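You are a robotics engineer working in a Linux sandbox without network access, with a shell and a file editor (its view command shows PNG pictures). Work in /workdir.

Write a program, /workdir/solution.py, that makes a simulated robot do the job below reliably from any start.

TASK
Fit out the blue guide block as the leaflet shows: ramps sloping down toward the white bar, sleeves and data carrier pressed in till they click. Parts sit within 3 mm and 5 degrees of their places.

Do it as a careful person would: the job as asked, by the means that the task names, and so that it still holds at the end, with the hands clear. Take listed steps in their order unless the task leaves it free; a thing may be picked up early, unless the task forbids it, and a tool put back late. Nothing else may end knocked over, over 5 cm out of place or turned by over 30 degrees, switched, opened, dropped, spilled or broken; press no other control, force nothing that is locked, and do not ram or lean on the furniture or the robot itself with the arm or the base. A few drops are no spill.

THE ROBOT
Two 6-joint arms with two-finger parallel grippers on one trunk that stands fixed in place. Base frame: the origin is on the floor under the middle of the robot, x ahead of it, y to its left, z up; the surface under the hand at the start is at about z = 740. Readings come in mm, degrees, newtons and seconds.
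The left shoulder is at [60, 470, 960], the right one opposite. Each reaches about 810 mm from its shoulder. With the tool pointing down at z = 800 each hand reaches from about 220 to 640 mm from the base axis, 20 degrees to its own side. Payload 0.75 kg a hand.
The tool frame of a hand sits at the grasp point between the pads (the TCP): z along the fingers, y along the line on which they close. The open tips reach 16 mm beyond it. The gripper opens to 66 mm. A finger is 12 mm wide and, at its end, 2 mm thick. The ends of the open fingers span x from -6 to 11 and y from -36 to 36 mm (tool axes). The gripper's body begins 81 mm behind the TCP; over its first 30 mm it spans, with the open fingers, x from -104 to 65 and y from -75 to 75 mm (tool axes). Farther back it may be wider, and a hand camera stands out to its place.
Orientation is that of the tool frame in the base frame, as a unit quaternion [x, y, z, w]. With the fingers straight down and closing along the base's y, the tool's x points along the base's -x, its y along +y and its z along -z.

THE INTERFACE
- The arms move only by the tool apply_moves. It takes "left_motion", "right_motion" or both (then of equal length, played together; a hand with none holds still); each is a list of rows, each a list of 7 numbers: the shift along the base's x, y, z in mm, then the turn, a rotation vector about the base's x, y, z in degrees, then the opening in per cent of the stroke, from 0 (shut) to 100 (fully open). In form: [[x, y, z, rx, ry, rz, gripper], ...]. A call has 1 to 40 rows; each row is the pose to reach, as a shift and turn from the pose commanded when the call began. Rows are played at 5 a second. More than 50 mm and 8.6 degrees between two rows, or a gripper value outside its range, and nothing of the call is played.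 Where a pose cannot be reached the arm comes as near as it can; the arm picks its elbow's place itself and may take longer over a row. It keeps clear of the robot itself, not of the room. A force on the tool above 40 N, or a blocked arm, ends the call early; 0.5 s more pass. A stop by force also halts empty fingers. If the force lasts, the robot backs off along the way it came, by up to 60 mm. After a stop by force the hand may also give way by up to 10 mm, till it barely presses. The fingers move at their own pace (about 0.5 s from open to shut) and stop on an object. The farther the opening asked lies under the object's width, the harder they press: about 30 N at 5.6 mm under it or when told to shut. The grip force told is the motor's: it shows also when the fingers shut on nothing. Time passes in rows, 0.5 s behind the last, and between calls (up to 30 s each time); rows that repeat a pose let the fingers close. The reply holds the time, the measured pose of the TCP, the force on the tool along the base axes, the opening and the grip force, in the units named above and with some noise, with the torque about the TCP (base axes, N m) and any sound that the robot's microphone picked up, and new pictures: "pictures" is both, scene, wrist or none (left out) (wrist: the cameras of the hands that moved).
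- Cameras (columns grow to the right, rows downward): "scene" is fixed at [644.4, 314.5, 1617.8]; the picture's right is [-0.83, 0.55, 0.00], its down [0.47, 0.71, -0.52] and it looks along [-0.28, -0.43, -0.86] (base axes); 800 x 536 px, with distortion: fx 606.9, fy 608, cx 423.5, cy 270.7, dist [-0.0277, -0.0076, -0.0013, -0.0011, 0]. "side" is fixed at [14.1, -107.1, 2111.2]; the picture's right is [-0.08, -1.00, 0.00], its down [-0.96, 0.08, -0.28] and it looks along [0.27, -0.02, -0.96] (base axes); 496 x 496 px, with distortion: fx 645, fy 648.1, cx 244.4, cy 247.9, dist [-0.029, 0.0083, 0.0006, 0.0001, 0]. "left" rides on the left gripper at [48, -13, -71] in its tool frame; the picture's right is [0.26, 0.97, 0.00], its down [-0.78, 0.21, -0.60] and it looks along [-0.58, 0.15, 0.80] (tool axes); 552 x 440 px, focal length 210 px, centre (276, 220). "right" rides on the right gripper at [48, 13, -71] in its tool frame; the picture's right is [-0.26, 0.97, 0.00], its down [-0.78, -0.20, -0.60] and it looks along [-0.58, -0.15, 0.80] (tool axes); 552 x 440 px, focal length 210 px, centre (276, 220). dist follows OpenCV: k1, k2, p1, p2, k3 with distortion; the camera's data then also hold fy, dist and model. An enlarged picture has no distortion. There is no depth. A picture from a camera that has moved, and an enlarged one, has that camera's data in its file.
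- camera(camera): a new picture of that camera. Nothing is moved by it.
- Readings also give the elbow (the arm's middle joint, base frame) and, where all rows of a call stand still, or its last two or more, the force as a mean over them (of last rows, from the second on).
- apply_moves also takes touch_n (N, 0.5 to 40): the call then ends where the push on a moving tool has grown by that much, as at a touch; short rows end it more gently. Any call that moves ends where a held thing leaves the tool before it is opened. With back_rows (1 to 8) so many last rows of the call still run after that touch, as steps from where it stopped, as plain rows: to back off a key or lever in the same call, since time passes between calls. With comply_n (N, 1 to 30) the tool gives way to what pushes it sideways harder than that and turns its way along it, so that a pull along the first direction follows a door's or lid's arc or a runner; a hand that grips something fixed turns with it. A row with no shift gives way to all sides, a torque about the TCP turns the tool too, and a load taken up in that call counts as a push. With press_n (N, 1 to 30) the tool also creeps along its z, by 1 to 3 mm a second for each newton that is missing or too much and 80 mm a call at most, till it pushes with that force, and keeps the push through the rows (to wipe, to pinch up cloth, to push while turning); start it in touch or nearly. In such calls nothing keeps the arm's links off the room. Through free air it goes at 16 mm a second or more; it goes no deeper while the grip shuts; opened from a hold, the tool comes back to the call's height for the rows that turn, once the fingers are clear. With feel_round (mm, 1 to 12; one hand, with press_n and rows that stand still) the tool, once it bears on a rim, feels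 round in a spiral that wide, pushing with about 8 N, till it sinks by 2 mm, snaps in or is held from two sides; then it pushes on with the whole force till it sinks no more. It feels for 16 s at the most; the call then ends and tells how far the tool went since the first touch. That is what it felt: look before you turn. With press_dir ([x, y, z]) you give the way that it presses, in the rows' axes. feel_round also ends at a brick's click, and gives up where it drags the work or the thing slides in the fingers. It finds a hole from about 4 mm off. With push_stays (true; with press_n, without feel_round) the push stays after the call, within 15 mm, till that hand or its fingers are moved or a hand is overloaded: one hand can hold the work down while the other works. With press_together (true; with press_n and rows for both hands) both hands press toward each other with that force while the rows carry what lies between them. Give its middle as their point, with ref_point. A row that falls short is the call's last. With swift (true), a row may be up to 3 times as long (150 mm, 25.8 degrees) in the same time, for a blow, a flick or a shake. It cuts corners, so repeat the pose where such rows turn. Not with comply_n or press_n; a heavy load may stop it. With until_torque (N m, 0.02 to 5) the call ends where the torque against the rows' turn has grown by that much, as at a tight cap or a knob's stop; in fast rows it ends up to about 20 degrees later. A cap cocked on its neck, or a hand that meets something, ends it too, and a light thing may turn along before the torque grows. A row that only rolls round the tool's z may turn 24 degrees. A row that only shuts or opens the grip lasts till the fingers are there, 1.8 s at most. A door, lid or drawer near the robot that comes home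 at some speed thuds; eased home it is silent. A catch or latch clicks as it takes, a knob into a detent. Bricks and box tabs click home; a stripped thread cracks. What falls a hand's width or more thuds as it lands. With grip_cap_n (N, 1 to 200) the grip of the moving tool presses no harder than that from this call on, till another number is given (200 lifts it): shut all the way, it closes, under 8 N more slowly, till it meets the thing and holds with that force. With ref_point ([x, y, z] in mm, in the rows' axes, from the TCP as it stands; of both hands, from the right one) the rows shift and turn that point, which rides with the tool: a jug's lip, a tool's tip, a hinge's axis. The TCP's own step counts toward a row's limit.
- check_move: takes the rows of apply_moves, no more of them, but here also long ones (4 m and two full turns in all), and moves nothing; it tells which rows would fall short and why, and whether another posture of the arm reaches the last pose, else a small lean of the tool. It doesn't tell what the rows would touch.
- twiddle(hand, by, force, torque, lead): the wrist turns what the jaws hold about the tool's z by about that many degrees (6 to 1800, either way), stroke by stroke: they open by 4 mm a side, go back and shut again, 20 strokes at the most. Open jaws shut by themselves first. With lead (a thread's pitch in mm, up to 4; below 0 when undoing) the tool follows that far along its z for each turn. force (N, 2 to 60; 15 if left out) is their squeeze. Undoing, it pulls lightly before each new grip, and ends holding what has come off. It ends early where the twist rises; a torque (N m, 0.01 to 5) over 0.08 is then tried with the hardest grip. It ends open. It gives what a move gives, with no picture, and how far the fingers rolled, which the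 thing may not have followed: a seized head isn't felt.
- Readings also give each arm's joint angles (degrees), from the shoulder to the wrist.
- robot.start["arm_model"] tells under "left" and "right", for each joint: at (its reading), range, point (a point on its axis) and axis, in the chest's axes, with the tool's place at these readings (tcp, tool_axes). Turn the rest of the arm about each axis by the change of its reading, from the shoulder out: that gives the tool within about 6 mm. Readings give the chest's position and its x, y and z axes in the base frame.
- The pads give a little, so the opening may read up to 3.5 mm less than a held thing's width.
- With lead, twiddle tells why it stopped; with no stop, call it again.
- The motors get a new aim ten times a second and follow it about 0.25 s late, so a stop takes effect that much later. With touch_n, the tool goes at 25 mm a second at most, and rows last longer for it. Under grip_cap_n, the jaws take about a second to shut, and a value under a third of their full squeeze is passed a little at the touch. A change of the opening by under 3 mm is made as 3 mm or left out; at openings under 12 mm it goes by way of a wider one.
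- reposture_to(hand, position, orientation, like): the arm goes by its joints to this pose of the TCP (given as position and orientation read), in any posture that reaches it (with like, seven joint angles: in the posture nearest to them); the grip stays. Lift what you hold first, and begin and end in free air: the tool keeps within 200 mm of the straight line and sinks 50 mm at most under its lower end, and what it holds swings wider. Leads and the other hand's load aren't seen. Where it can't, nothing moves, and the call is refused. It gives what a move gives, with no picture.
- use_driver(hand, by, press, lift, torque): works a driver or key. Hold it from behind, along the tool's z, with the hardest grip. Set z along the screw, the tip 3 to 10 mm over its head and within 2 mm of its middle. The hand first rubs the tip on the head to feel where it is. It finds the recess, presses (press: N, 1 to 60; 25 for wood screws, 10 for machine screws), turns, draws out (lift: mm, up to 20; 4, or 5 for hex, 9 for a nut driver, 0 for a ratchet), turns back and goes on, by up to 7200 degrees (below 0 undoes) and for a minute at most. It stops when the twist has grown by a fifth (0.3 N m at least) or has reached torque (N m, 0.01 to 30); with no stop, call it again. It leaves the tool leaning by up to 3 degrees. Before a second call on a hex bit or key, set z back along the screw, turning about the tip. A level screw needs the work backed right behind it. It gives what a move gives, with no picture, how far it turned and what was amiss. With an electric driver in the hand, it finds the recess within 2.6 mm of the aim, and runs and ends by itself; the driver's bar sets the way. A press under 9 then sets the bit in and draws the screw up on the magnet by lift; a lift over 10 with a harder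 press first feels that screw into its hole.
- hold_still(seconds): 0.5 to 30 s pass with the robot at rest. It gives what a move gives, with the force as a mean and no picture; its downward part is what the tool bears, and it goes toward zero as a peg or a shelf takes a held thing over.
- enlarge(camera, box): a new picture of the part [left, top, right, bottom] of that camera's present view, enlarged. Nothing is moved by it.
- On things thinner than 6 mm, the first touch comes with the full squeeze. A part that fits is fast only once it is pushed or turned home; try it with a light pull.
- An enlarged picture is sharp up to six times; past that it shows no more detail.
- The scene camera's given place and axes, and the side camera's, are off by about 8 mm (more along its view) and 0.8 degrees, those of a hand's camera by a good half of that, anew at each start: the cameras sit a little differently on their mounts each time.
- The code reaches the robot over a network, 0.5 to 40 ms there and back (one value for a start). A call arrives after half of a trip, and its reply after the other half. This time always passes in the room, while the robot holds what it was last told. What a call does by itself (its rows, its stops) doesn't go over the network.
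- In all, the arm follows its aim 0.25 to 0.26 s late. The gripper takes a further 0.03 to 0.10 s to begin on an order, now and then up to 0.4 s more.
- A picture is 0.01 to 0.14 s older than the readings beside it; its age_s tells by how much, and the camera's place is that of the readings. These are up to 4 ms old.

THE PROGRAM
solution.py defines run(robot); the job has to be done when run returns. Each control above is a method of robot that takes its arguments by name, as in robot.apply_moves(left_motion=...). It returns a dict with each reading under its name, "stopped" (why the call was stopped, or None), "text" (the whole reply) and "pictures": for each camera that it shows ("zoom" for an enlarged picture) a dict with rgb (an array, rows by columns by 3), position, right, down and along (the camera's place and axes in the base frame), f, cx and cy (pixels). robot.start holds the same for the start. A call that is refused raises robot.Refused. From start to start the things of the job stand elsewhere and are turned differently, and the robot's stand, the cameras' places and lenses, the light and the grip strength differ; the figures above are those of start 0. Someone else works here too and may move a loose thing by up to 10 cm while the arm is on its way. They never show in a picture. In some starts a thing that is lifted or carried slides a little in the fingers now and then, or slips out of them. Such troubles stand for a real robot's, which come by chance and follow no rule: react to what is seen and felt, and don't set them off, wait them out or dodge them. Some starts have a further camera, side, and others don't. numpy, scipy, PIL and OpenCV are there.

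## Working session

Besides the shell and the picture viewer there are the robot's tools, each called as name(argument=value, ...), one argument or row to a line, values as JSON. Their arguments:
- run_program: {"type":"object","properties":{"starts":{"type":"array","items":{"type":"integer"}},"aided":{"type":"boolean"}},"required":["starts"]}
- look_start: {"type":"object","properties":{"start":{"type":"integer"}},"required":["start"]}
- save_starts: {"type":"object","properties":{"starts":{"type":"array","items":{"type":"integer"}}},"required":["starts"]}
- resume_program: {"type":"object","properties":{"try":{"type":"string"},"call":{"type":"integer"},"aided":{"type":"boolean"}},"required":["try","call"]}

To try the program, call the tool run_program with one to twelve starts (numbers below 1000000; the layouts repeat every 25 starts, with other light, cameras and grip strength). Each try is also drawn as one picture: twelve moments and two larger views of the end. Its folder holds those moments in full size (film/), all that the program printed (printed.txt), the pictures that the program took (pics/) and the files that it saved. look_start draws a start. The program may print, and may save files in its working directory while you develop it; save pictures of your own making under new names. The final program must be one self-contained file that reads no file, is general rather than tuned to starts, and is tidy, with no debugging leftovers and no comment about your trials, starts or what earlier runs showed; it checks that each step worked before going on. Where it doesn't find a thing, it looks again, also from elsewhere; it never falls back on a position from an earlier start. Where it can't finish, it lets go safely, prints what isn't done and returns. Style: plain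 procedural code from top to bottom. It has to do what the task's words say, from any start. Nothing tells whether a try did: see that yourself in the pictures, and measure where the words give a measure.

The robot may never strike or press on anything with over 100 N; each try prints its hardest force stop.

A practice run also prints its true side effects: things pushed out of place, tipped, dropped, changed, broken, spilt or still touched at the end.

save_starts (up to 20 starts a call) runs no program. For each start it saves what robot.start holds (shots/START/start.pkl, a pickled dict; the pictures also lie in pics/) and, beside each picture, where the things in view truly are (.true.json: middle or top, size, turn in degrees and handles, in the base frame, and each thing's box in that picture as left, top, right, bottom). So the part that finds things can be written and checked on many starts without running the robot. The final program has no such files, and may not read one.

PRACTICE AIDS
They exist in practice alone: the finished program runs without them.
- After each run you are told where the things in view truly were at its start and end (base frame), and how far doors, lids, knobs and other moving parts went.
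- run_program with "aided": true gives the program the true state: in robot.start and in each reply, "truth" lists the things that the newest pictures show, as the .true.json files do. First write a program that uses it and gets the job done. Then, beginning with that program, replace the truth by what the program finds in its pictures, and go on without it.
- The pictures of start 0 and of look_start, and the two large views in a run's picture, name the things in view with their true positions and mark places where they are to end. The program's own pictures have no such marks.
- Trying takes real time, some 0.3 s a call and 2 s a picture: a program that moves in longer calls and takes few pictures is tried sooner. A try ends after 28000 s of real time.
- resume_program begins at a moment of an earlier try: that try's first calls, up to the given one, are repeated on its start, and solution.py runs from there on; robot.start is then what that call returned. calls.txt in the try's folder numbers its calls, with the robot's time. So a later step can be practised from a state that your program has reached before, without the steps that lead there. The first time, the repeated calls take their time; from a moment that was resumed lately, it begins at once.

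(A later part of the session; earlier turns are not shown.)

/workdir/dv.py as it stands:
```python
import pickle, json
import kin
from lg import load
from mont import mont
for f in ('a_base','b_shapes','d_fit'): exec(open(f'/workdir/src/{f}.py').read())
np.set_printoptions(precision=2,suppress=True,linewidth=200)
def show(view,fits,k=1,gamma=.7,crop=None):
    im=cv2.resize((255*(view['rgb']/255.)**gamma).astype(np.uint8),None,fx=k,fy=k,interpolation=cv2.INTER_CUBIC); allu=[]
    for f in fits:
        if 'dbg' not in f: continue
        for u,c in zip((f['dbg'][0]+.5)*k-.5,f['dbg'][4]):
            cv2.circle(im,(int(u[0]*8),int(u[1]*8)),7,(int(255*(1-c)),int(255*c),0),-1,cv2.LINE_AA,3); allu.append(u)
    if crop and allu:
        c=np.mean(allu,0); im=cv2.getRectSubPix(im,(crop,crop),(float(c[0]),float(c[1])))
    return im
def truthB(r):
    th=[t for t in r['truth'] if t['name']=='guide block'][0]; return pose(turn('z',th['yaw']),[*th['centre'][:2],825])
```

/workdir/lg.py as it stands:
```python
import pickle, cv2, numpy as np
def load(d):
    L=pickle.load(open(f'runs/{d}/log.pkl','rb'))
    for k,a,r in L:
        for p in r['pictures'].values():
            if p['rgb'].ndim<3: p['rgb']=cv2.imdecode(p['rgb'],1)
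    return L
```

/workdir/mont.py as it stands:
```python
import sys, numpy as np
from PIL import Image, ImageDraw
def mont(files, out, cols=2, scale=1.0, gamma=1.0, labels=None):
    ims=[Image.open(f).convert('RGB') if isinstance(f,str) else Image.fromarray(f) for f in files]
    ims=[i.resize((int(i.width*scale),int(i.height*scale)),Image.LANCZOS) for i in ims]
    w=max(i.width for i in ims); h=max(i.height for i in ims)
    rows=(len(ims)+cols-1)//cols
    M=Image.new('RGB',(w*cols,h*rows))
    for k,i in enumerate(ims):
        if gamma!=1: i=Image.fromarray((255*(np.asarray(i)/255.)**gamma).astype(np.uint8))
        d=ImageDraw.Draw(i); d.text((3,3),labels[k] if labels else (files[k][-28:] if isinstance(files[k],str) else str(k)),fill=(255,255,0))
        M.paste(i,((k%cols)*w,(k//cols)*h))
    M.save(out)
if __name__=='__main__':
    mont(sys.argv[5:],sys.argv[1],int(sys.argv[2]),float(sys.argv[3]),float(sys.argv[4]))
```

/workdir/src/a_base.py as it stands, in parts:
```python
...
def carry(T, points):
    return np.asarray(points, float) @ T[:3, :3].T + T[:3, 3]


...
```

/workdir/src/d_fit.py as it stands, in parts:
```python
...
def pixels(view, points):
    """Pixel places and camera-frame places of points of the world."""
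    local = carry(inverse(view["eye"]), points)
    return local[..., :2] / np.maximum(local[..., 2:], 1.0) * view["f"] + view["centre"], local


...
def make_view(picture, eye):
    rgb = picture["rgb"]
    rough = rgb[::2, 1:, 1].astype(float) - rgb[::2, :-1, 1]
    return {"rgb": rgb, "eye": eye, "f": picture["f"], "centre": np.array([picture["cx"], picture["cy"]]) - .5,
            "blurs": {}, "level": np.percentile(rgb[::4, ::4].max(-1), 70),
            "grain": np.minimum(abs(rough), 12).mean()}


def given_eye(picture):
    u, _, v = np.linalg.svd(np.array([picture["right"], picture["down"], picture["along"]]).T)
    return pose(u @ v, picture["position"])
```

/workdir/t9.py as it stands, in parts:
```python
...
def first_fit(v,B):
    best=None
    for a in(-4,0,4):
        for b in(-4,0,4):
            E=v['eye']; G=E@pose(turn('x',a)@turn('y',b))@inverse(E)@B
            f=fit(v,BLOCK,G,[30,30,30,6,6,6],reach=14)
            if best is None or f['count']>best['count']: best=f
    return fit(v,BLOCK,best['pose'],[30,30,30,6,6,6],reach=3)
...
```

```bash
cd /workdir; for f in src/*.py; do echo "#### $f"; cat $f; done; echo; echo "#### t9"; cat t9.py
```

```text
#### src/a_base.py
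import cv2
import numpy as np
from scipy.spatial import ConvexHull
from scipy.spatial.transform import Rotation

# ---------------------------------------------------------------- poses (mm, degrees)

UP = np.array([0.0, 0.0, 1.0])


def turn(axis, angle):
    c, s = np.cos(np.radians(angle)), np.sin(np.radians(angle))
    return np.array({"x": [[1, 0, 0], [0, c, -s], [0, s, c]],
                     "y": [[c, 0, s], [0, 1, 0], [-s, 0, c]],
                     "z": [[c, -s, 0], [s, c, 0], [0, 0, 1]]}[axis])


def pose(rotation=np.eye(3), place=(0, 0, 0)):
    T = np.eye(4)
    T[:3, :3], T[:3, 3] = rotation, place
    return T


def shift(x, y, z):
    return pose(place=(x, y, z))


def inverse(T):
    return pose(T[:3, :3].T, -T[:3, :3].T @ T[:3, 3])


def carry(T, points):
    return np.asarray(points, float) @ T[:3, :3].T + T[:3, 3]


def unit(v):
    return v / (np.linalg.norm(v, axis=-1, keepdims=True) + 1e-12)


def rotation_vector(R):
    return Rotation.from_matrix(R).as_rotvec(degrees=True)


def nudge(step):
    """The pose of a six-vector: a shift, then a rotation vector."""
    return pose(Rotation.from_rotvec(step[3:], degrees=True).as_matrix(), step[:3])


def gap(A, B):
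    """The six-vector that leads from pose A to pose B, in A's axes."""
    D = inverse(A) @ B
    return np.r_[D[:3, 3], rotation_vector(D[:3, :3])]


def heading(v):
    return np.degrees(np.arctan2(v[1], v[0]))


def angle_between(a, b):
    return np.degrees(np.arccos(np.clip(unit(a) @ unit(b), -1, 1)))


#### src/b_shapes.py
# ---------------------------------------------------------------- shapes
# A shape has convex "hulls" (planes, for hiding and for clearance) and edge samples (for fitting).
# A sample is: point, tangent, outward direction, the normals of its two faces, sharp or not, and
# the colour by which its inside exceeds its outside (zero: any change).

TABLE_Z, BLOCK_Z = 740.0, 825.0
ANY, BLUER, DARKER, WHITER, YELLOWER = (0, 0, 0), (-.7, 0, .7), (0, -.7, -.7), (1, 0, 0), (.5, .3, -.8)


def box(x0, x1, y0, y1, z0, z1):
    return np.array([[x, y, z] for x in (x0, x1) for y in (y0, y1) for z in (z0, z1)], float)


def ring(radius, z, count=48):
    a = np.arange(count) * 2 * np.pi / count
    return np.c_[radius * np.cos(a), radius * np.sin(a), np.full(count, z)]


def lathe(*profile):
    return np.vstack([ring(radius, z) for radius, z in profile])


def prism(half_width, *profile):
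    return np.array([[x, y, z] for x, z in profile for y in (-half_width, half_width)], float)


def hull_planes(corners):
    return np.unique(ConvexHull(corners).equations.round(6), axis=0)


def line_samples(a, b, out, faces, sharp, colour, step):
    length = np.linalg.norm(b - a)
    count = max(1, int(length / step))
    return [np.r_[a + (b - a) * (i + .5) / count, (b - a) / length, out, *faces, sharp, colour]
            for i in range(count)]


def hull_samples(corners, colour, step):
    """Outlines and creases of a convex piece. The two creases of a narrow chamfer count as outline only."""
    hull, samples = ConvexHull(corners), []
    for i, neighbours in enumerate(hull.neighbors):
        for k, j in enumerate(neighbours):
            n, m = hull.equations[i, :3], hull.equations[j, :3]
            if i < j and n @ m < .9999:
                a, b = corners[np.delete(hull.simplices[i], k)]
                samples += line_samples(a, b, unit(n + m), (n, m), n @ m < .5, colour, step)
    return samples


def mark_samples(outline, colour, step):
    """A figure on a top face, its outline given anticlockwise."""
    return [s for a, b in zip(outline, np.roll(outline, -1, 0))
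            for s in line_samples(a, b, np.cross(unit(b - a), UP), (UP, UP), True, colour, step)]


def rim_samples(outline, chamfer, colour, step):
    """The chamfered mouth of a hole: its lower edge, or the upper one where that hides it."""
    samples = []
    for a, b in zip(outline, np.roll(outline, -1, 0)):
        out = np.cross(unit(b - a), UP)
        slope = unit(UP - out)
        samples += line_samples(a - chamfer * UP, b - chamfer * UP, out, (slope, slope), True, colour, step)
        samples += line_samples(a + chamfer * out, b + chamfer * out, out, (UP, slope), False, colour, step)
    return samples


def shape(pieces, colour=ANY, marks=(), step=2.0):
    samples = [s for piece in pieces for s in hull_samples(piece, colour, step)] + list(marks)
    return {"corners": np.vstack(pieces), "hulls": [hull_planes(piece) for piece in pieces],
            "edges": np.array(samples)}


def rectangle(x, y, half_x, half_y):
    return np.array([[-1, -1, 0], [1, -1, 0], [1, 1, 0], [-1, 1, 0]]) * [half_x, half_y, 0] + [x, y, 0]


# The block's frame: origin in the middle of its top, the white bar toward -x.
CORNER_HOLES = [(x, y) for x in (-160, 160) for y in (-68, 68)]
POCKETS = [(x, y) for x in (-78, 78) for y in (-32, 32)]
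BLOCK = shape([box(-190, 190, -83, 83, -18, 0)], BLUER, step=4, marks=(
    mark_samples(rectangle(-176, 0, 7, 50), WHITER, 3)
    + mark_samples(np.array([[-124.6, -66, 0], [-104.6, -73, 0], [-104.6, -59, 0]]), WHITER, 3)
    + rim_samples(ring(14.5, 0, 36), 1, DARKER, 3)
    + [s for x, y in POCKETS for s in rim_samples(rectangle(x, y, 23.8, 8.8), 1, DARKER, 2.5)]
    + [s for x, y in CORNER_HOLES for s in rim_samples(ring(7.8, 0, 24) + [x, y, 0], 1, DARKER, 3)]))

# A part's frame: origin in the middle of its foot, z up; a ramp slopes down toward -x.
SHAPES = {
    "carrier": shape([lathe((17, 22), (18, 21), (18, 14)), lathe((14, 14), (14, 1), (13, 0))], YELLOWER),
    "ramp": shape([prism(8.5, (-23.5, 0), (23.5, 0), (23.5, 37), (22.5, 38), (2, 38), (-23.5, 28))], DARKER),
    "flat": shape([prism(8.5, (-23.5, 0), (23.5, 0), (23.5, 36), (21.5, 38), (-21.5, 38), (-23.5, 36))]),
    "sleeve": shape([lathe((11.2, 27), (12, 26.2), (12, 19)), lathe((7.5, 19), (7.5, 1), (6.5, 0))],
                    marks=rim_samples(ring(4.3, 27, 24), .5, ANY, 2)),
}

#### src/d_fit.py
# ---------------------------------------------------------------- fitting shapes to pictures
# A view is a picture with its lens and its camera's pose ("eye"); "covers" are the (pose, hulls)
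# of whatever may stand in the way.


def pixels(view, points):
    """Pixel places and camera-frame places of points of the world."""
    local = carry(inverse(view["eye"]), points)
    return local[..., :2] / np.maximum(local[..., 2:], 1.0) * view["f"] + view["centre"], local


def in_picture(view, points, border=3):
    uv, local = pixels(view, points)
    size = np.array(view["rgb"].shape[1::-1])
    return (local[..., 2] > 15) & ((uv > border) & (uv < size - 1 - border)).all(-1)


def blurred(view, sigma):
    sigma = max(.7, 2 ** (round(2 * np.log2(sigma)) / 2))
    if sigma not in view["blurs"]:
        view["blurs"][sigma] = cv2.GaussianBlur(view["rgb"].astype(np.float32), (0, 0), sigma)
    return view["blurs"][sigma]


def colours_at(image, uv):
    uv = np.asarray(uv, np.float32)
    grid = uv.reshape(len(uv), -1, 2)
    found = cv2.remap(image, grid[..., 0], grid[..., 1], cv2.INTER_LINEAR, borderMode=cv2.BORDER_REPLICATE)
    return found.reshape(uv.shape[:-1] + image.shape[2:])


def hidden(points, eye, covers, margin):
    """Which points have one of the covers, grown by margin, between them and the eye."""
    result = np.zeros(len(points), bool)
    for T, hulls in covers:
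        start, end = carry(inverse(T), points), carry(inverse(T), eye)
        for planes in hulls:
            a = start @ planes[:, :3].T + planes[:, 3] - margin
            b = end @ planes[:, :3].T + planes[:, 3] - margin
            t = a / np.where(abs(a - b) < 1e-9, 1e-9, a - b)
            enter, leave = np.where(a > 0, t, 0).max(1), np.where(b > 0, t, 1).min(1)
            result |= (enter < leave) & ~((a > 0) & (b > 0)).any(1)
    return result


def visible_edges(view, model, T, covers):
    """The edge samples of a model at pose T that the view shows: point, tangent, outward, colour, outline."""
    edges, eye = model["edges"], view["eye"][:3, 3]
    sight = unit(carry(inverse(T), eye) - edges[:, :3])
    first, second = (sight * edges[:, 9:12]).sum(1), (sight * edges[:, 12:15]).sum(1)
    outline = (first > 0) != (second > 0)
    keep = outline | ((edges[:, 15] > 0) & (np.minimum(first, second) > .03))
    keep &= abs((sight * edges[:, 3:6]).sum(1)) < .97
    keep[keep] = in_picture(view, carry(T, edges[keep, :3]))
    points = carry(T, edges[keep, :3])
    own = [(T, model["hulls"])] if len(model["hulls"]) > 1 else []
    keep[keep] = ~hidden(points, eye, covers, 1.0) & ~hidden(points, eye, own, -.1)
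    edges, outline = edges[keep], outline[keep]
    crease = ~outline & (abs(edges[:, 9:12] - edges[:, 12:15]).sum(1) > 0)
    return edges[:, :3], edges[:, 3:6], edges[:, 6:9], edges[:, 16:19] * ~crease[:, None], ~crease


def edge_geometry(view, T, points, tangents, outward):
    """Pixel places, tangents and outward normals of edge samples, and how a nudge of T moves them."""
    uv, local = pixels(view, carry(T, points))
    along = unit(pixels(view, carry(T, points + .1 * tangents))[0] - uv)
    normal = along[:, ::-1] * [-1, 1]
    normal *= np.where(((pixels(view, carry(T, points + .1 * outward))[0] - uv) * normal).sum(1) < 0, -1, 1)[:, None]
    pull = np.c_[normal, -(normal * local[:, :2]).sum(1) / local[:, 2]] * view["f"] / local[:, 2:]
    pull = pull @ view["eye"][:3, :3].T @ T[:3, :3]
    return uv, along, normal, np.c_[pull, np.radians(np.cross(points, pull))]


def contrast(change, colour):
    """How strongly a change of colour (inside minus outside) is the one that is looked for."""
    signed = (change * colour).sum(-1)
    return np.where(abs(colour).sum(-1) > 0, np.maximum(signed, 0), np.linalg.norm(change, axis=-1))


def edge_candidates(view, uv, along, normal, colour, reach):
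    """For each sample the offsets of the three best edges within reach pixels, and their strengths (0 to 1)."""
    step = max(.5, reach / 10)
    s = np.arange(-round(reach / step) - 3, round(reach / step) + 4) * step
    image = blurred(view, 1.2 * step)
    line = uv[:, None] + normal[:, None] * s[:, None]
    profile = sum(colours_at(image, line + k * step * along[:, None]) for k in (-4, -2, 0, 2, 4)) / 5
    response = contrast(profile[:, :-4] - profile[:, 4:], colour[:, None])
    before, here, after = response[:, :-2], response[:, 1:-1], response[:, 2:]
    peaks = np.where((here > before) & (here >= after), here, 0)
    best = np.argsort(-peaks, axis=1)[:, :3]
    before, here, after, peaks = (np.take_along_axis(v, best, 1) for v in (before, here, after, peaks))
    offsets = s[3:-3][best] + step * np.clip(.5 * (before - after) / np.minimum(before - 2 * here + after, -1e-6), -1, 1)
    floor = .045 * view["level"] + 1.2 * view["grain"] / max(1, step)
    return offsets, peaks ** 2 / (peaks ** 2 + floor ** 2) * np.sqrt(peaks / (peaks[:, :1] + 1e-6))


def fit(view, model, guess, spread, covers=(), reach=10.0, prior=None):
    """Fit a model's pose to the edges of a view.

    spread is the uncertainty of the prior pose (six values or a covariance, in the model's axes),
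    reach how many pixels the edges may be off. Gives the pose, the information that the picture
    holds about it, and which share of the visible outline was found there.
    """
    prior = guess if prior is None else prior
    spread = np.asarray(spread, float)
    stiffness = np.linalg.inv(spread) if spread.ndim == 2 else np.diag(spread ** -2)
    T, result = guess, {"pose": guess, "info": np.zeros((6, 6)), "share": 0.0, "count": 0}
    while True:
        points, tangents, outward, colour, outline = visible_edges(view, model, T, covers)
        if len(points) < 8:
            return dict(result, share=0.0, count=0)
        uv, along, normal, rates = edge_geometry(view, T, points, tangents, outward)
        offsets, strength = edge_candidates(view, uv, along, normal, colour, reach)
        scale = np.linalg.norm(rates[:, :3], axis=1)
        finest = np.hypot(.35, .06 * scale)
        step, drawn = np.zeros(6), gap(T, prior)
        for width in (.6, .45, .35, .28, .22, .22):
            sigma = np.maximum(finest, width * reach)[:, None]
            miss = offsets - (rates @ step)[:, None]
            belief = strength * np.exp(-.5 * (miss / sigma) ** 2)
            belief /= belief.sum(1, keepdims=True) + .15
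            weight = belief.sum(1) / sigma[:, 0] ** 2 * np.where(outline, .25, .1)
            target = (belief * offsets).sum(1) / (belief.sum(1) + 1e-9)
            info = (rates.T * weight) @ rates
            step = np.linalg.solve(info + stiffness, (rates.T * weight) @ target + stiffness @ drawn)
        T = T @ nudge(step)
        close = (strength * (abs(miss) < np.maximum(2.2 * finest, .25 * reach)[:, None])).max(1)
        result = {"pose": T, "info": info, "share": close[outline].mean() if outline.any() else 0.0,
                  "count": int(close.sum()), "dbg": (uv, normal, points, (belief * miss).sum(1) / (belief.sum(1) + 1e-9) / scale, close, colour)}
        if reach <= 2.0:
            return result
        reach = max(2.0, reach * .65)


def make_view(picture, eye):
    rgb = picture["rgb"]
    rough = rgb[::2, 1:, 1].astype(float) - rgb[::2, :-1, 1]
    return {"rgb": rgb, "eye": eye, "f": picture["f"], "centre": np.array([picture["cx"], picture["cy"]]) - .5,
            "blurs": {}, "level": np.percentile(rgb[::4, ::4].max(-1), 70),
            "grain": np.minimum(abs(rough), 12).mean()}


def given_eye(picture):
    u, _, v = np.linalg.svd(np.array([picture["right"], picture["down"], picture["along"]]).T)
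    return pose(u @ v, picture["position"])


#### t9
from dv import *
import time
def first_fit(v,B):
    best=None
    for a in(-4,0,4):
        for b in(-4,0,4):
            E=v['eye']; G=E@pose(turn('x',a)@turn('y',b))@inverse(E)@B
            f=fit(v,BLOCK,G,[30,30,30,6,6,6],reach=14)
            if best is None or f['count']>best['count']: best=f
    return fit(v,BLOCK,best['pose'],[30,30,30,6,6,6],reach=3)
if __name__=='__main__':
  L=load('006_start5'); B=truthB(L[0][2]); ims=[]; rows=[]
  for i,(k,a,r) in enumerate(L):
    if k=='zoom' and L[i-1][1]['tag']=='hole':
        p=L[i-1][2]['pictures'][a['c']]; v=make_view(p,given_eye(p)); t=time.time(); f=first_fit(v,B); t=time.time()-t
        p=r['pictures']['zoom']; vz=make_view(p,v['eye']); fz=fit(vz,BLOCK,f['pose'],np.linalg.inv(f['info']+np.eye(6)*1e-3),reach=5)
        print(i,f['share'].round(2),f['count'],fz['share'].round(2),gap(f['pose'],fz['pose']),np.sqrt(np.diag(np.linalg.inv(f['info']))),v['level'],v['grain'].round(1),round(t,1))
        ims+=[show(v,[f]),show(vz,[fz])]; rows+=[f,fz]
  mont(ims[:6]+ims[-6:],'my/a.png',4,.85)
  for z in (0,1):
    P,R,C,col=[np.concatenate([f['dbg'][j] for f in rows[z::2]]) for j in(2,3,4,5)]
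    ax,ay=abs(P[:,0]),abs(P[:,1]); rim=(col[:,1]<0)
    for n,m in dict(endx=(ax>189.9)&(P[:,2]==0),sidey=(ay>82.9)&(P[:,2]==0),low=P[:,2]<-17,bar=(col[:,0]==1)&(ax>160),tri=(col[:,0]==1)&(ax<160),bore_in=rim&(ax<20)&(P[:,2]<0),bore_out=rim&(ax<20)&(P[:,2]==0),hole_in=rim&(ax>140)&(P[:,2]<0),hole_out=rim&(ax>140)&(P[:,2]==0),
       pl_in=rim&(ax>40)&(ax<110)&(abs(ax-78)<23.7)&(P[:,2]<0),pl_out=rim&(ax>40)&(ax<110)&(abs(ax-78)<23.7)&(P[:,2]==0),pe_in=rim&(ax>40)&(ax<110)&(abs(ax-78)>23.7)&(P[:,2]<0),pe_out=rim&(ax>40)&(ax<110)&(abs(ax-78)>23.7)&(P[:,2]==0)).items():
        g=m&(C>.3)
        if g.any(): print(z,n,m.sum(),g.sum(),np.percentile(R[g],[25,50,75]))
```

```bash
cd /workdir; cat t4.py; echo ------; cat t5.py; echo -----; cat t8.py; echo ----; cat solution.py | tail -60; ls runs/002_start0/pics; ls shots/0 shots/0/pics
```

```text
from vis0 import *; from lg import load; from mont import mont
out={}
for st in (0,3,10):
    L=load(f'005_start{st}'); th=[t for t in L[0][2]['truth'] if t['name']=='guide block'][0]; B=pose(rz(th['yaw']),[*th['centre'][:2],825])
    ims=[];D=[]
    for k,a,r in L:
        if k=='move' and r['pictures']:
            h=a['h']; p=r['pictures'][h]; Tc=cam_pose(p)
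            T,n,m,Hm,_=search(p,inv(Tc)@B); Tt=B@inv(T); q=read_q(h,r)
            D.append(dict(h=h,tag=a['tag'],q=q,qs=a['qs'],Tc=Tc,Tt=Tt,H=Hm,n=n,m=m))
            if a['tag']=='cal': ims.append(draw(p,T))
            if st==0 and (a['tag'][:4]=='step' or len(D)%4==0): print(h,a['tag'],q.round(0),n,m,Tt[:3,3]-Tc[:3,3],rotvec(Tt[:3,:3]@Tc[:3,:3].T))
    out[st]=D
    if st==0: mont(ims[:6]+ims[-6:],'my/a.png',4,.8)
pickle.dump(out,open('my/cal.pkl','wb'))
------
from vis0 import *; from scipy.optimize import least_squares
D=pickle.load(open('my/cal.pkl','rb'))
def grav(h,q):
    T,pt,ax=chain(h,q); e,w=pt[2],pt[3]; s=pt[0]
    ms=[(0.8,s+.68*(e-s)),(.32,e+.35*(w-e)),(.41,e+.85*(w-e)),(.12,w+T[:3,2]*45),(.75,w+T[:3,2]*100-T[:3,0]*20)]
    first=[0,0,1,2,3,4]
    return np.array([sum(np.cross((c-pt[j])/1000,[0,0,-9.81*m])@ax[j] for m,c in ms[first[j]:]) for j in range(6)])
def dpose(x): return pose(Rot.from_rotvec(x[3:6],degrees=True).as_matrix(),x[:3])
for mode in (0,1,2,3):
  print('mode',mode)
  for st in D:
    data=[d for d in D[st] if d['n']>150 and d['tag'][:4]!='step']
    for d in data:
        d['g']=grav(d['h'],d['q']); d['M']=inv(fk(d['h'],d['q']))@d['Tc']; d['s']=np.sign(d['qs'][-1]-d['qs'][-4]) if len(d['qs'])>3 else np.zeros(6)
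    M0={h:np.mean([d['M'] for d in data if d['h']==h],0) for h in SIGN}
    def res(x,raw=False):
        Bx=pose(rz(x[2]),[x[0],x[1],0]); c=pose(np.eye(3),[400,-100,0]); Bx=c@Bx@inv(c); out=[]
        for d in data:
            y=x[3:27] if d['h']=='left' else x[27:51]
            q=d['q']+y[:6]+(mode>0)*y[12:18]*d['g']+(mode==2)*y[18:24]*np.tanh(d['g']/.05)+(mode==3)*y[18:24]*d['s']
            T=fk(d['h'],q)@M0[d['h']]@dpose(y[6:12]); Tt=Bx@d['Tt']
            out.append(np.r_[Tt[:3,3]-T[:3,3],rotvec(Tt[:3,:3]@T[:3,:3].T)])
        out=np.array(out)
        if raw: return out
        sg=np.r_[2,2,.4,np.tile(np.r_[[3]*6,[4]*3,[.5]*3,[3]*6,[1]*6],2)]
        return np.r_[(out/[.7,.7,.7,.2,.2,.2]).ravel(),x/sg]
    s=least_squares(res,np.zeros(51),loss='soft_l1',max_nfev=25); x=s.x; o=res(x,True)
    print(st,'mad',1.48*np.median(abs(o),0),'blk',x[:3])
    if mode>0:
      for y in (x[3:27],x[27:]): print('   off',y[:6],'mnt',y[6:12],'cmp',y[13:18],'bl',y[18:24] if mode>1 else '')
print(M0); print(np.std([d['M'] for d in data if d['h']=='left'],0))
-----
from vis0 import *; from scipy.optimize import least_squares
def mount(h):
    s=SIGN[h]; c=np.array([48,13*s,-71.]); z=-c/np.linalg.norm(c); z=np.array([-.5751,-.1534*s,.8036]); x=np.cross(z,[0,0,-1.]); x/=np.linalg.norm(x); x*=np.sign(x[1]); return pose(np.c_[x,np.cross(z,x),z],c)
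from lg import load
L=load('006_start5')
for h in SIGN: print(h,(inv(fk(h,read_q(h,L[0][2])))@cam_pose(L[0][2]['pictures'][h])).round(4)[:3].tolist())
print(mount('right').round(4).tolist())
def ray(u,v): return np.array([((u+.5)/1.7-276)/209.8,((v+170.5)/1.7-220)/209.8,1])
# (hand, width, side, u, v)
O={'apex':[('right',66,-1,345,157),('right',23.9,-1,413,139),('right',66,1,578,97),('right',23.9,1,499,117),('left',66,-1,334,104),('left',23.9,-1,419,126),('left',23.9,1,514,149)],
 'corner':[('right',66,-1,358,183),('right',23.9,-1,424,166),('right',66,1,579,130),('left',66,-1,333,137),('left',66,1,573,197),('left',23.9,1,503,182)],
 'end':[('right',66,-1,277,505),('right',23.9,-1,394,497),('left',66,1,637,530),('left',23.9,1,525,530)],
 'hapex':[('right',66,-1,328,213),('right',23.9,-1,405,196),('right',66,1,607,149),('left',66,-1,295,163),('left',66,1,602,228),('left',23.9,1,521,214)],
 'bend':[('right',66,-1,188,277),('right',23.9,-1,309,249),('right',66,1,728,162),('left',66,-1,108,195),('left',66,1,772,322),('left',23.9,1,638,298)],
 'bulge':[('right',66,-1,16,375),('right',23.9,-1,190,340),('left',23.9,1,781,435)],
 'bulge_o':[('right',23.9,-1,35,375),('right',23.9,1,897,270)],
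 'hcorner':[('right',66,-1,262,492),('right',23.9,-1,373,480),('right',66,1,768,441),('left',66,-1,78,523),('left',66,1,680,558),('left',23.9,1,553,550)]}
LN=[('right',66,-1,120,265),('right',23.9,-1,222,260),('right',66,1,870,117),('right',23.9,1,685,158),('left',66,-1,0,130),('left',23.9,-1,120,184),('left',66,1,880,333),('left',23.9,1,775,312)]
K=list(O)
def dpose(x): return pose(Rot.from_rotvec(x[3:6],degrees=True).as_matrix(),x[:3])
def res(x):
    Ms={'left':mount('left')@dpose(x[:6]),'right':mount('right')@dpose(x[6:12])}; V=x[12:].reshape(-1,3); out=[]
    for k,v in zip(K,V):
        for h,w,s,a,b in O[k]:
            c=apply(inv(Ms[h]),np.array([v[0],s*(v[1]+w/2),v[2]])); out+=list((c/c[2]-ray(a,b))[:2]*210*(.2 if k in('end','bulge','bulge_o') else 1))
    for h,w,s,a,b in LN:
        c=[apply(inv(Ms[h]),np.array([v[0],s*(v[1]+w/2),v[2]])) for v in(V[-2],V[-1])]; n=np.cross(*c); out.append(n@ray(a,b)/np.linalg.norm(n[:2])*210)
    return np.r_[out,x[:12]/np.tile([4,4,4,.4,.4,.4],2),(V[0,2]-16)*10,(V[1,2]-16)*10,(V[0,0]+V[1,0])*10,(V[-2]-V[0]-[0,1.5,0])*10,V[-1,2]+30]
x0=np.r_[np.zeros(12),6,0,16,-6,0,16,-15,0,-50,0,0,0,10,0,-20,20,0,-50,20,20,-50,-10,0,-50,6,1.5,16,15,15,-30]
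s=least_squares(res,x0); print(s.fun.round(1)); print(s.x[:12]); print(dict(zip(K+['o0','o1'],s.x[12:].reshape(-1,3))))
----
    for h in SIGN: QC[h]=read_q(h,robot.start); G[h]=100
def play(robot,h,qs,g=None,tag='',**kw):
    if g is not None: G[h]=g
    T0=fk(h,QC[h]); rows=[]
    for q in qs:
        T=fk(h,q); rows.append([float(x) for x in [*(T[:3,3]-T0[:3,3]),*rotvec(T[:3,:3]@T0[:3,:3].T),G[h]]])
    r=robot.apply_moves(**{h+'_motion':rows},**kw); QC[h]=np.array(qs[-1],float)
    rec('move',dict(h=h,qs=np.array(qs),g=G[h],kw=kw,tag=tag),r)
    if r['stopped']: print('STOP',len(LOG)-1,r['stopped'])
    return r
def goq(robot,h,q,hold=1,**kw):
    q0=QC[h]; n=int(max(1,np.ceil(np.abs((q-q0)/[3,3,4,5,5,6]).max()*1.4)))
    if n>38:
        play(robot,h,[q0+(q-q0)*(i+1)/n for i in range(n//2)]); return goq(robot,h,q,hold,**kw)
    return play(robot,h,[q0+(q-q0)*(i+1)/n for i in range(n)]+[q]*hold,**kw)
def go(robot,h,p,tilt=0,roll=0,daz=0,**kw): return goq(robot,h,ik(h,radial(h,p,tilt,roll,daz)),**kw)
def zoom(robot,c,box): return rec('zoom',dict(c=c,box=box),robot.enlarge(camera=c,box=[float(b) for b in box]))
def cam(robot,c): return rec('cam',dict(c=c),robot.camera(camera=c))
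def zoom_at(robot,pic,c,X,k):
    v=np.array([pic['right'],pic['down'],pic['along']])@(np.array(X)-pic['position']); u=v[:2]/v[2]*pic['f']+[pic['cx'],pic['cy']]
    H,W=pic['rgb'].shape[:2]; hw=np.array([W,H])/2/k; u=np.clip(u,hw,[W,H]-hw)
    return zoom(robot,c,[*(u-hw),*(u+hw)])
def sync(robot,h,q):
    T=fk(h,q); r=robot.reposture_to(hand=h,position=T[:3,3].tolist(),orientation=Rot.from_matrix(T[:3,:3]).as_quat().tolist())
    QC[h]=np.array(q,float); rec('sync',dict(h=h,q=q),r); print('sync',h,read_q(h,r)-q,r['stopped'],r['clock']); return r
def run(robot):
    import traceback
    try: main(robot)
    except Exception as e: traceback.print_exc()
    dump()
def main(robot):
    init(robot)
    TH=robot.start['truth']
    th=[t for t in TH if t['name']=='guide block'][0]; B=pose(rz(th['yaw']),[*th['centre'][:2],825])
    b=lambda x,y,z:(B@[x,y,z,1])[:3]
    for h in SIGN: sync(robot,h,ik(h,radial(h,[300,-400*SIGN[h],1020],0)))
    def see(h,X,off,tilt,roll,k,tag):
        T=radial(h,X,tilt,roll); T[:3,3]=X+np.array([0,0,off[1]])+T[:3,0]*off[0]
        r=goq(robot,h,ik(h,T),pictures='wrist',tag=tag,hold=2); zoom_at(robot,r['pictures'][h],h,X,k); return r
    for h in SIGN:
        s=SIGN[h]
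        go(robot,h,b(130*s,0,110))
        for X in ([b(78*s,-32,0),b(160*s,-68,0)]+([b(0,0,0)] if s>0 else [])):
            for tilt,roll in((0,0),(20,50),(30,0)):
                if ik(h,radial(h,X+[0,0,50],tilt,roll)) is not None: see(h,X,(0,50),tilt,roll,3,'hole')
        go(robot,h,b(130*s,0,60),roll=-70*s)
        for g in (100,60,36,25,0):
            r=play(robot,h,[QC[h]]*4,g=g,pictures='wrist',tag='finger'); zoom(robot,h,[184,110,368,257])
        play(robot,h,[QC[h]],g=100); go(robot,h,b(130*s,0,110))
        for name in(['ramp shoe','flat shoe'] if s<0 else ['bolt sleeve','data carrier']):
            t=max([t for t in TH if t['name']==name and (t['centre'][1]>0)==(s<0)],key=lambda t:abs(t['centre'][1])); X=np.array(t['centre'])
            go(robot,h,X+[0,0,170])
            for tilt,roll in((0,-60),(0,0),(0,60),(0,120),(15,0),(30,0)):
                see(h,X,(-10,70),tilt,roll,3,name)
            go(robot,h,X+[0,0,170])
        for roll in (0,90):
          for g in (100,30):
            X=np.array([400,-330*s,950]); T=pose(tool_R(0,0,roll),X); goq(robot,h,ik(h,T),g=g,hold=3,tag='shape')
            if s<0 or g==100: zoom_at(robot,robot.start['pictures']['scene'],'scene',X+[0,0,70],1.6)
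        go(robot,h,[300,-400*s,1020])
000_left.json
000_left.png
000_right.json
000_right.png
000_scene.json
000_scene.png
000_side.json
000_side.png
001_zoom.json
001_zoom.png
002_zoom.json
002_zoom.png
003_zoom.json
003_zoom.png
004_zoom.json
004_zoom.png
005_zoom.json
005_zoom.png
006_zoom.json
006_zoom.png
007_zoom.json
007_zoom.png
008_zoom.json
008_zoom.png
009_zoom.json
009_zoom.png
shots/0:
pics
start.pkl

shots/0/pics:
000_left.json
000_left.png
000_left.true.json
000_right.json
000_right.png
000_right.true.json
000_scene.json
000_scene.png
000_scene.true.json
000_side.json
000_side.png
000_side.true.json
```

View /workdir/start0/pics/000_scene.png

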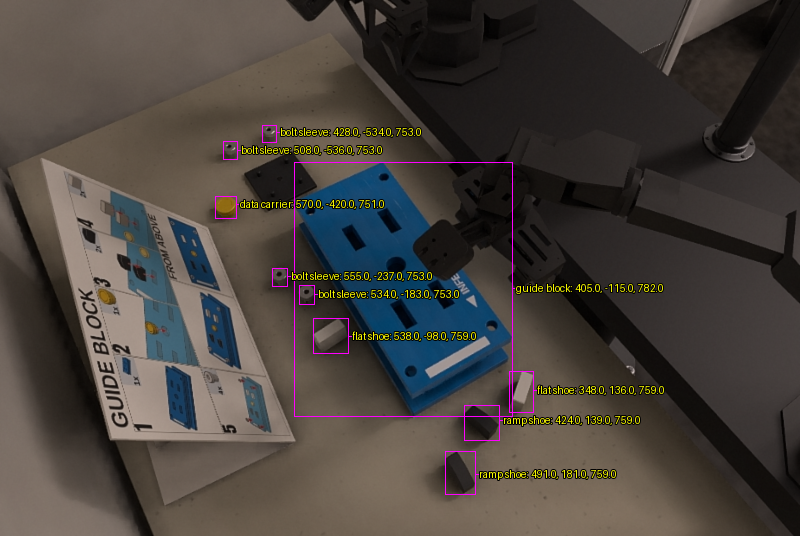

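```bash
cd /workdir; python3 mont.py my/a.png 3 0.66 0.7 runs/002_start0/pics/00[1-9]_zoom.png; python3 -c "
from PIL import Image; print(Image.open('my/a.png').size)"; cat shots/0/pics/000_scene.true.json | head -c 1500
```

```text
(1584, 1065)
{"time_s": 0.0, "things": [{"name": "guide block", "centre": [405.0, -115.0, 782.0], "size": [390.0, 170.0, 85.0], "yaw": -93.0, "tilt": 0, "foot_top_z": [740.0, 825.0], "box": [294, 162, 512, 416]}, {"name": "ramp shoe", "centre": [424.0, 139.0, 759.0], "size": [47.0, 17.0, 38.0], "yaw": 102.0, "tilt": 0, "foot_top_z": [740.0, 778.0], "box": [464, 405, 499, 440]}, {"name": "ramp shoe", "centre": [491.0, 181.0, 759.0], "size": [47.0, 17.0, 38.0], "yaw": -93.0, "tilt": 0, "foot_top_z": [740.0, 778.0], "box": [445, 451, 475, 494]}, {"name": "flat shoe", "centre": [538.0, -98.0, 759.0], "size": [47.0, 17.0, 38.0], "yaw": 3.0, "tilt": 0, "foot_top_z": [740.0, 778.0], "box": [313, 318, 348, 353]}, {"name": "flat shoe", "centre": [348.0, 136.0, 759.0], "size": [47.0, 17.0, 38.0], "yaw": 35.0, "tilt": 0, "foot_top_z": [740.0, 778.0], "box": [509, 371, 533, 412]}, {"name": "bolt sleeve", "centre": [555.0, -237.0, 753.0], "size": [24.0, 24.0, 27.0], "yaw": 68.0, "tilt": 0, "foot_top_z": [740.0, 767.0], "box": [272, 268, 287, 286]}, {"name": "bolt sleeve", "centre": [534.0, -183.0, 753.0], "size": [24.0, 24.0, 27.0], "yaw": 58.0, "tilt": 0, "foot_top_z": [740.0, 767.0], "box": [299, 285, 314, 304]}, {"name": "bolt sleeve", "centre": [508.0, -536.0, 753.0], "size": [24.0, 24.0, 27.0], "yaw": 171.0, "tilt": 0, "foot_top_z": [740.0, 767.0], "box": [223, 141, 237, 159]}, {"name": "bolt sleeve", "centre": [428.0, -534.0, 753.0], "size": [24.0, 24.0, 27.0], "yaw": 131.0, "tilt": 0, "foot_top
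```

View /workdir/my/a.png

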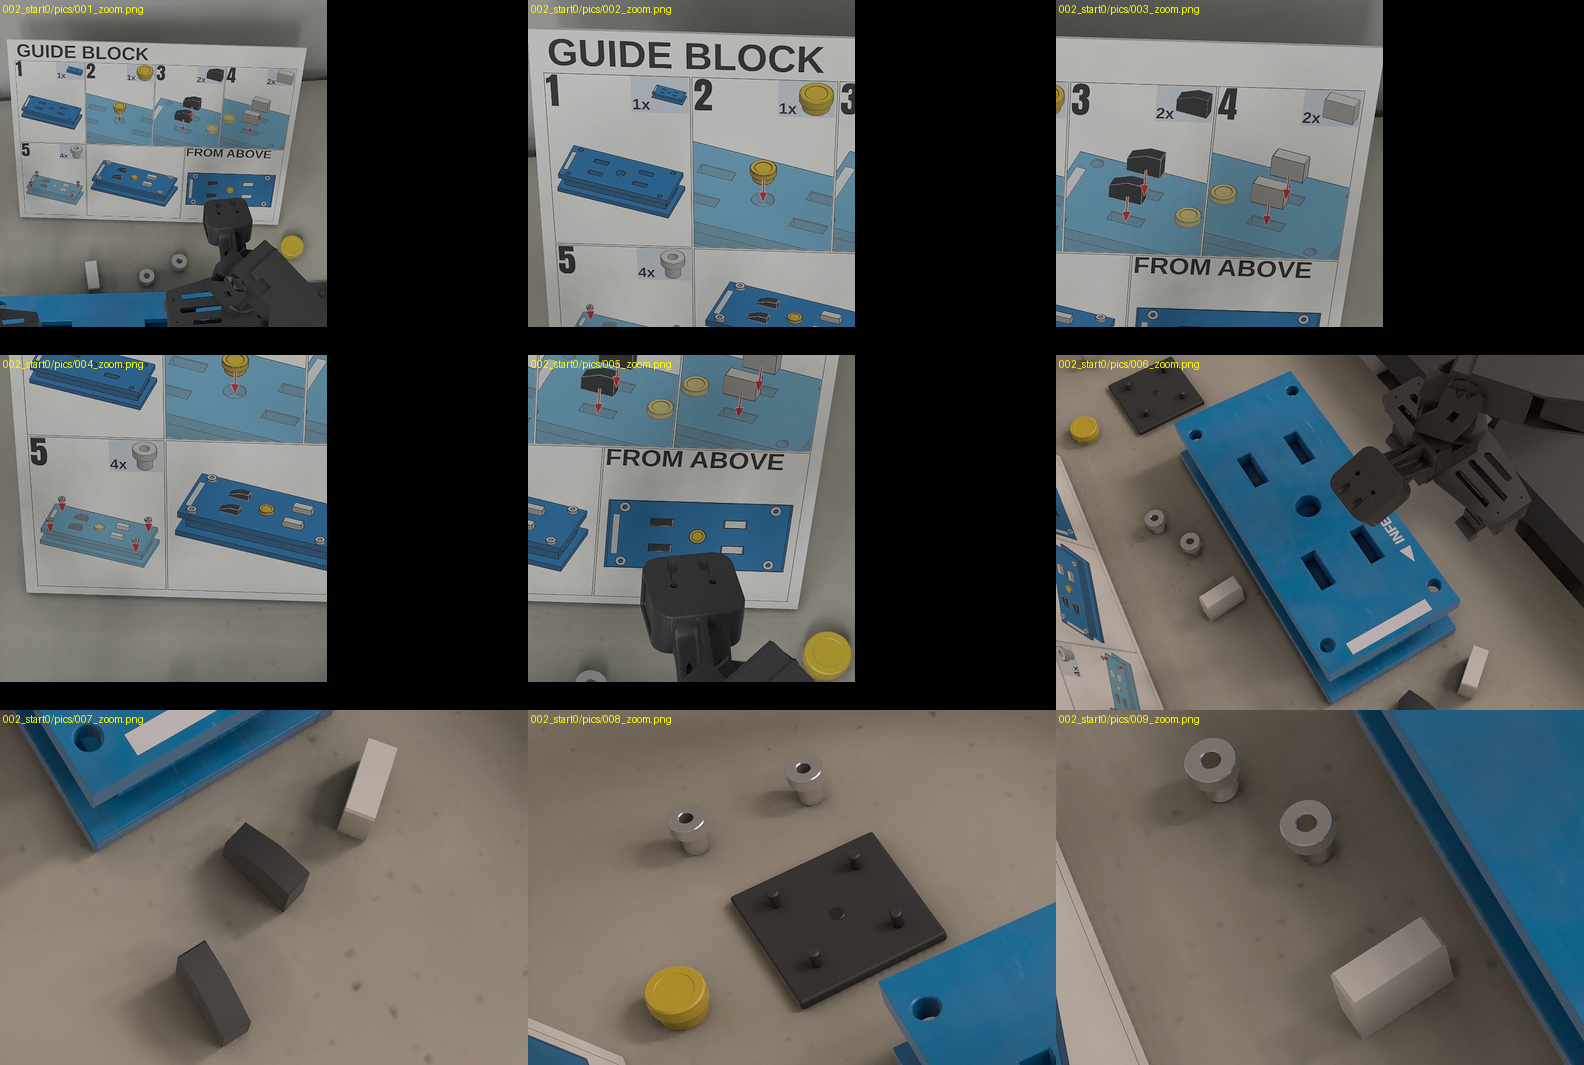

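```bash
cd /workdir; cat > t10.py <<'E'
from dv import *
from t9 import first_fit
L=load('006_start5'); B=truthB(L[0][2]); ims=[]
def rect(v,T,c,half,z=0,k=8):
    g=np.arange(-half*k,half*k)/k; X,Y=np.meshgrid(c[0]+g,c[1]-g); P=np.stack([X,Y,np.full_like(X,z)],-1)
    uv=pixels(v,carry(T,P))[0].astype(np.float32); return cv2.remap(v['rgb'],uv[...,0],uv[...,1],cv2.INTER_CUBIC)
for i,(k,a,r) in enumerate(L):
    if k=='zoom' and L[i-1][1]['tag']=='hole':
        p=L[i-1][2]['pictures'][a['c']]; v=make_view(p,given_eye(p)); f=first_fit(v,B)
        p=r['pictures']['zoom']; vz=make_view(p,given_eye(p)); 
        print(i,gap(v['eye'],vz['eye']),p['f'],p['cx'],p['cy'])
        vz['eye']=v['eye']
        fz=fit(vz,BLOCK,f['pose'],np.linalg.inv(f['info']+np.eye(6)*1e-3),reach=5)
        ims.append(show(vz,[fz]))
mont(ims[:12],'my/a.png',4,.8)
E
python3 t10.py
```

```text
5 [0. 0. 0. 0. 0. 0.] 629.3 306.3 330.8
7 [ 0.  0.  0.  0.  0. -0.] 629.3 276.0 359.9
9 [ 0.  0.  0. -0.  0. -0.] 629.3 300.3 312.8
11 [0. 0. 0. 0. 0. 0.] 629.3 296.1 341.9
13 [0. 0. 0. 0. 0. 0.] 629.3 262.8 380.0
66 [-0.09 -0.03 -0.02  0.   -0.    0.  ] 629.3 265.2 376.4
68 [0. 0. 0. 0. 0. 0.] 629.3 305.4 358.4
70 [0. 0. 0. 0. 0. 0.] 629.3 289.5 403.4
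72 [0. 0. 0. 0. 0. 0.] 629.3 274.8 350.9
74 [-0.08  0.06  0.02  0.    0.    0.  ] 629.3 321.9 372.2
76 [ 0.    0.    0.    0.    0.01 -0.02] 629.3 291.6 425.3
78 [ 0.  0.  0. -0.  0. -0.] 629.3 262.2 346.1
80 [0. 0. 0. 0. 0. 0.] 629.5 295.5 343.9
82 [0. 0. 0. 0. 0. 0.] 629.3 284.4 377.9
```

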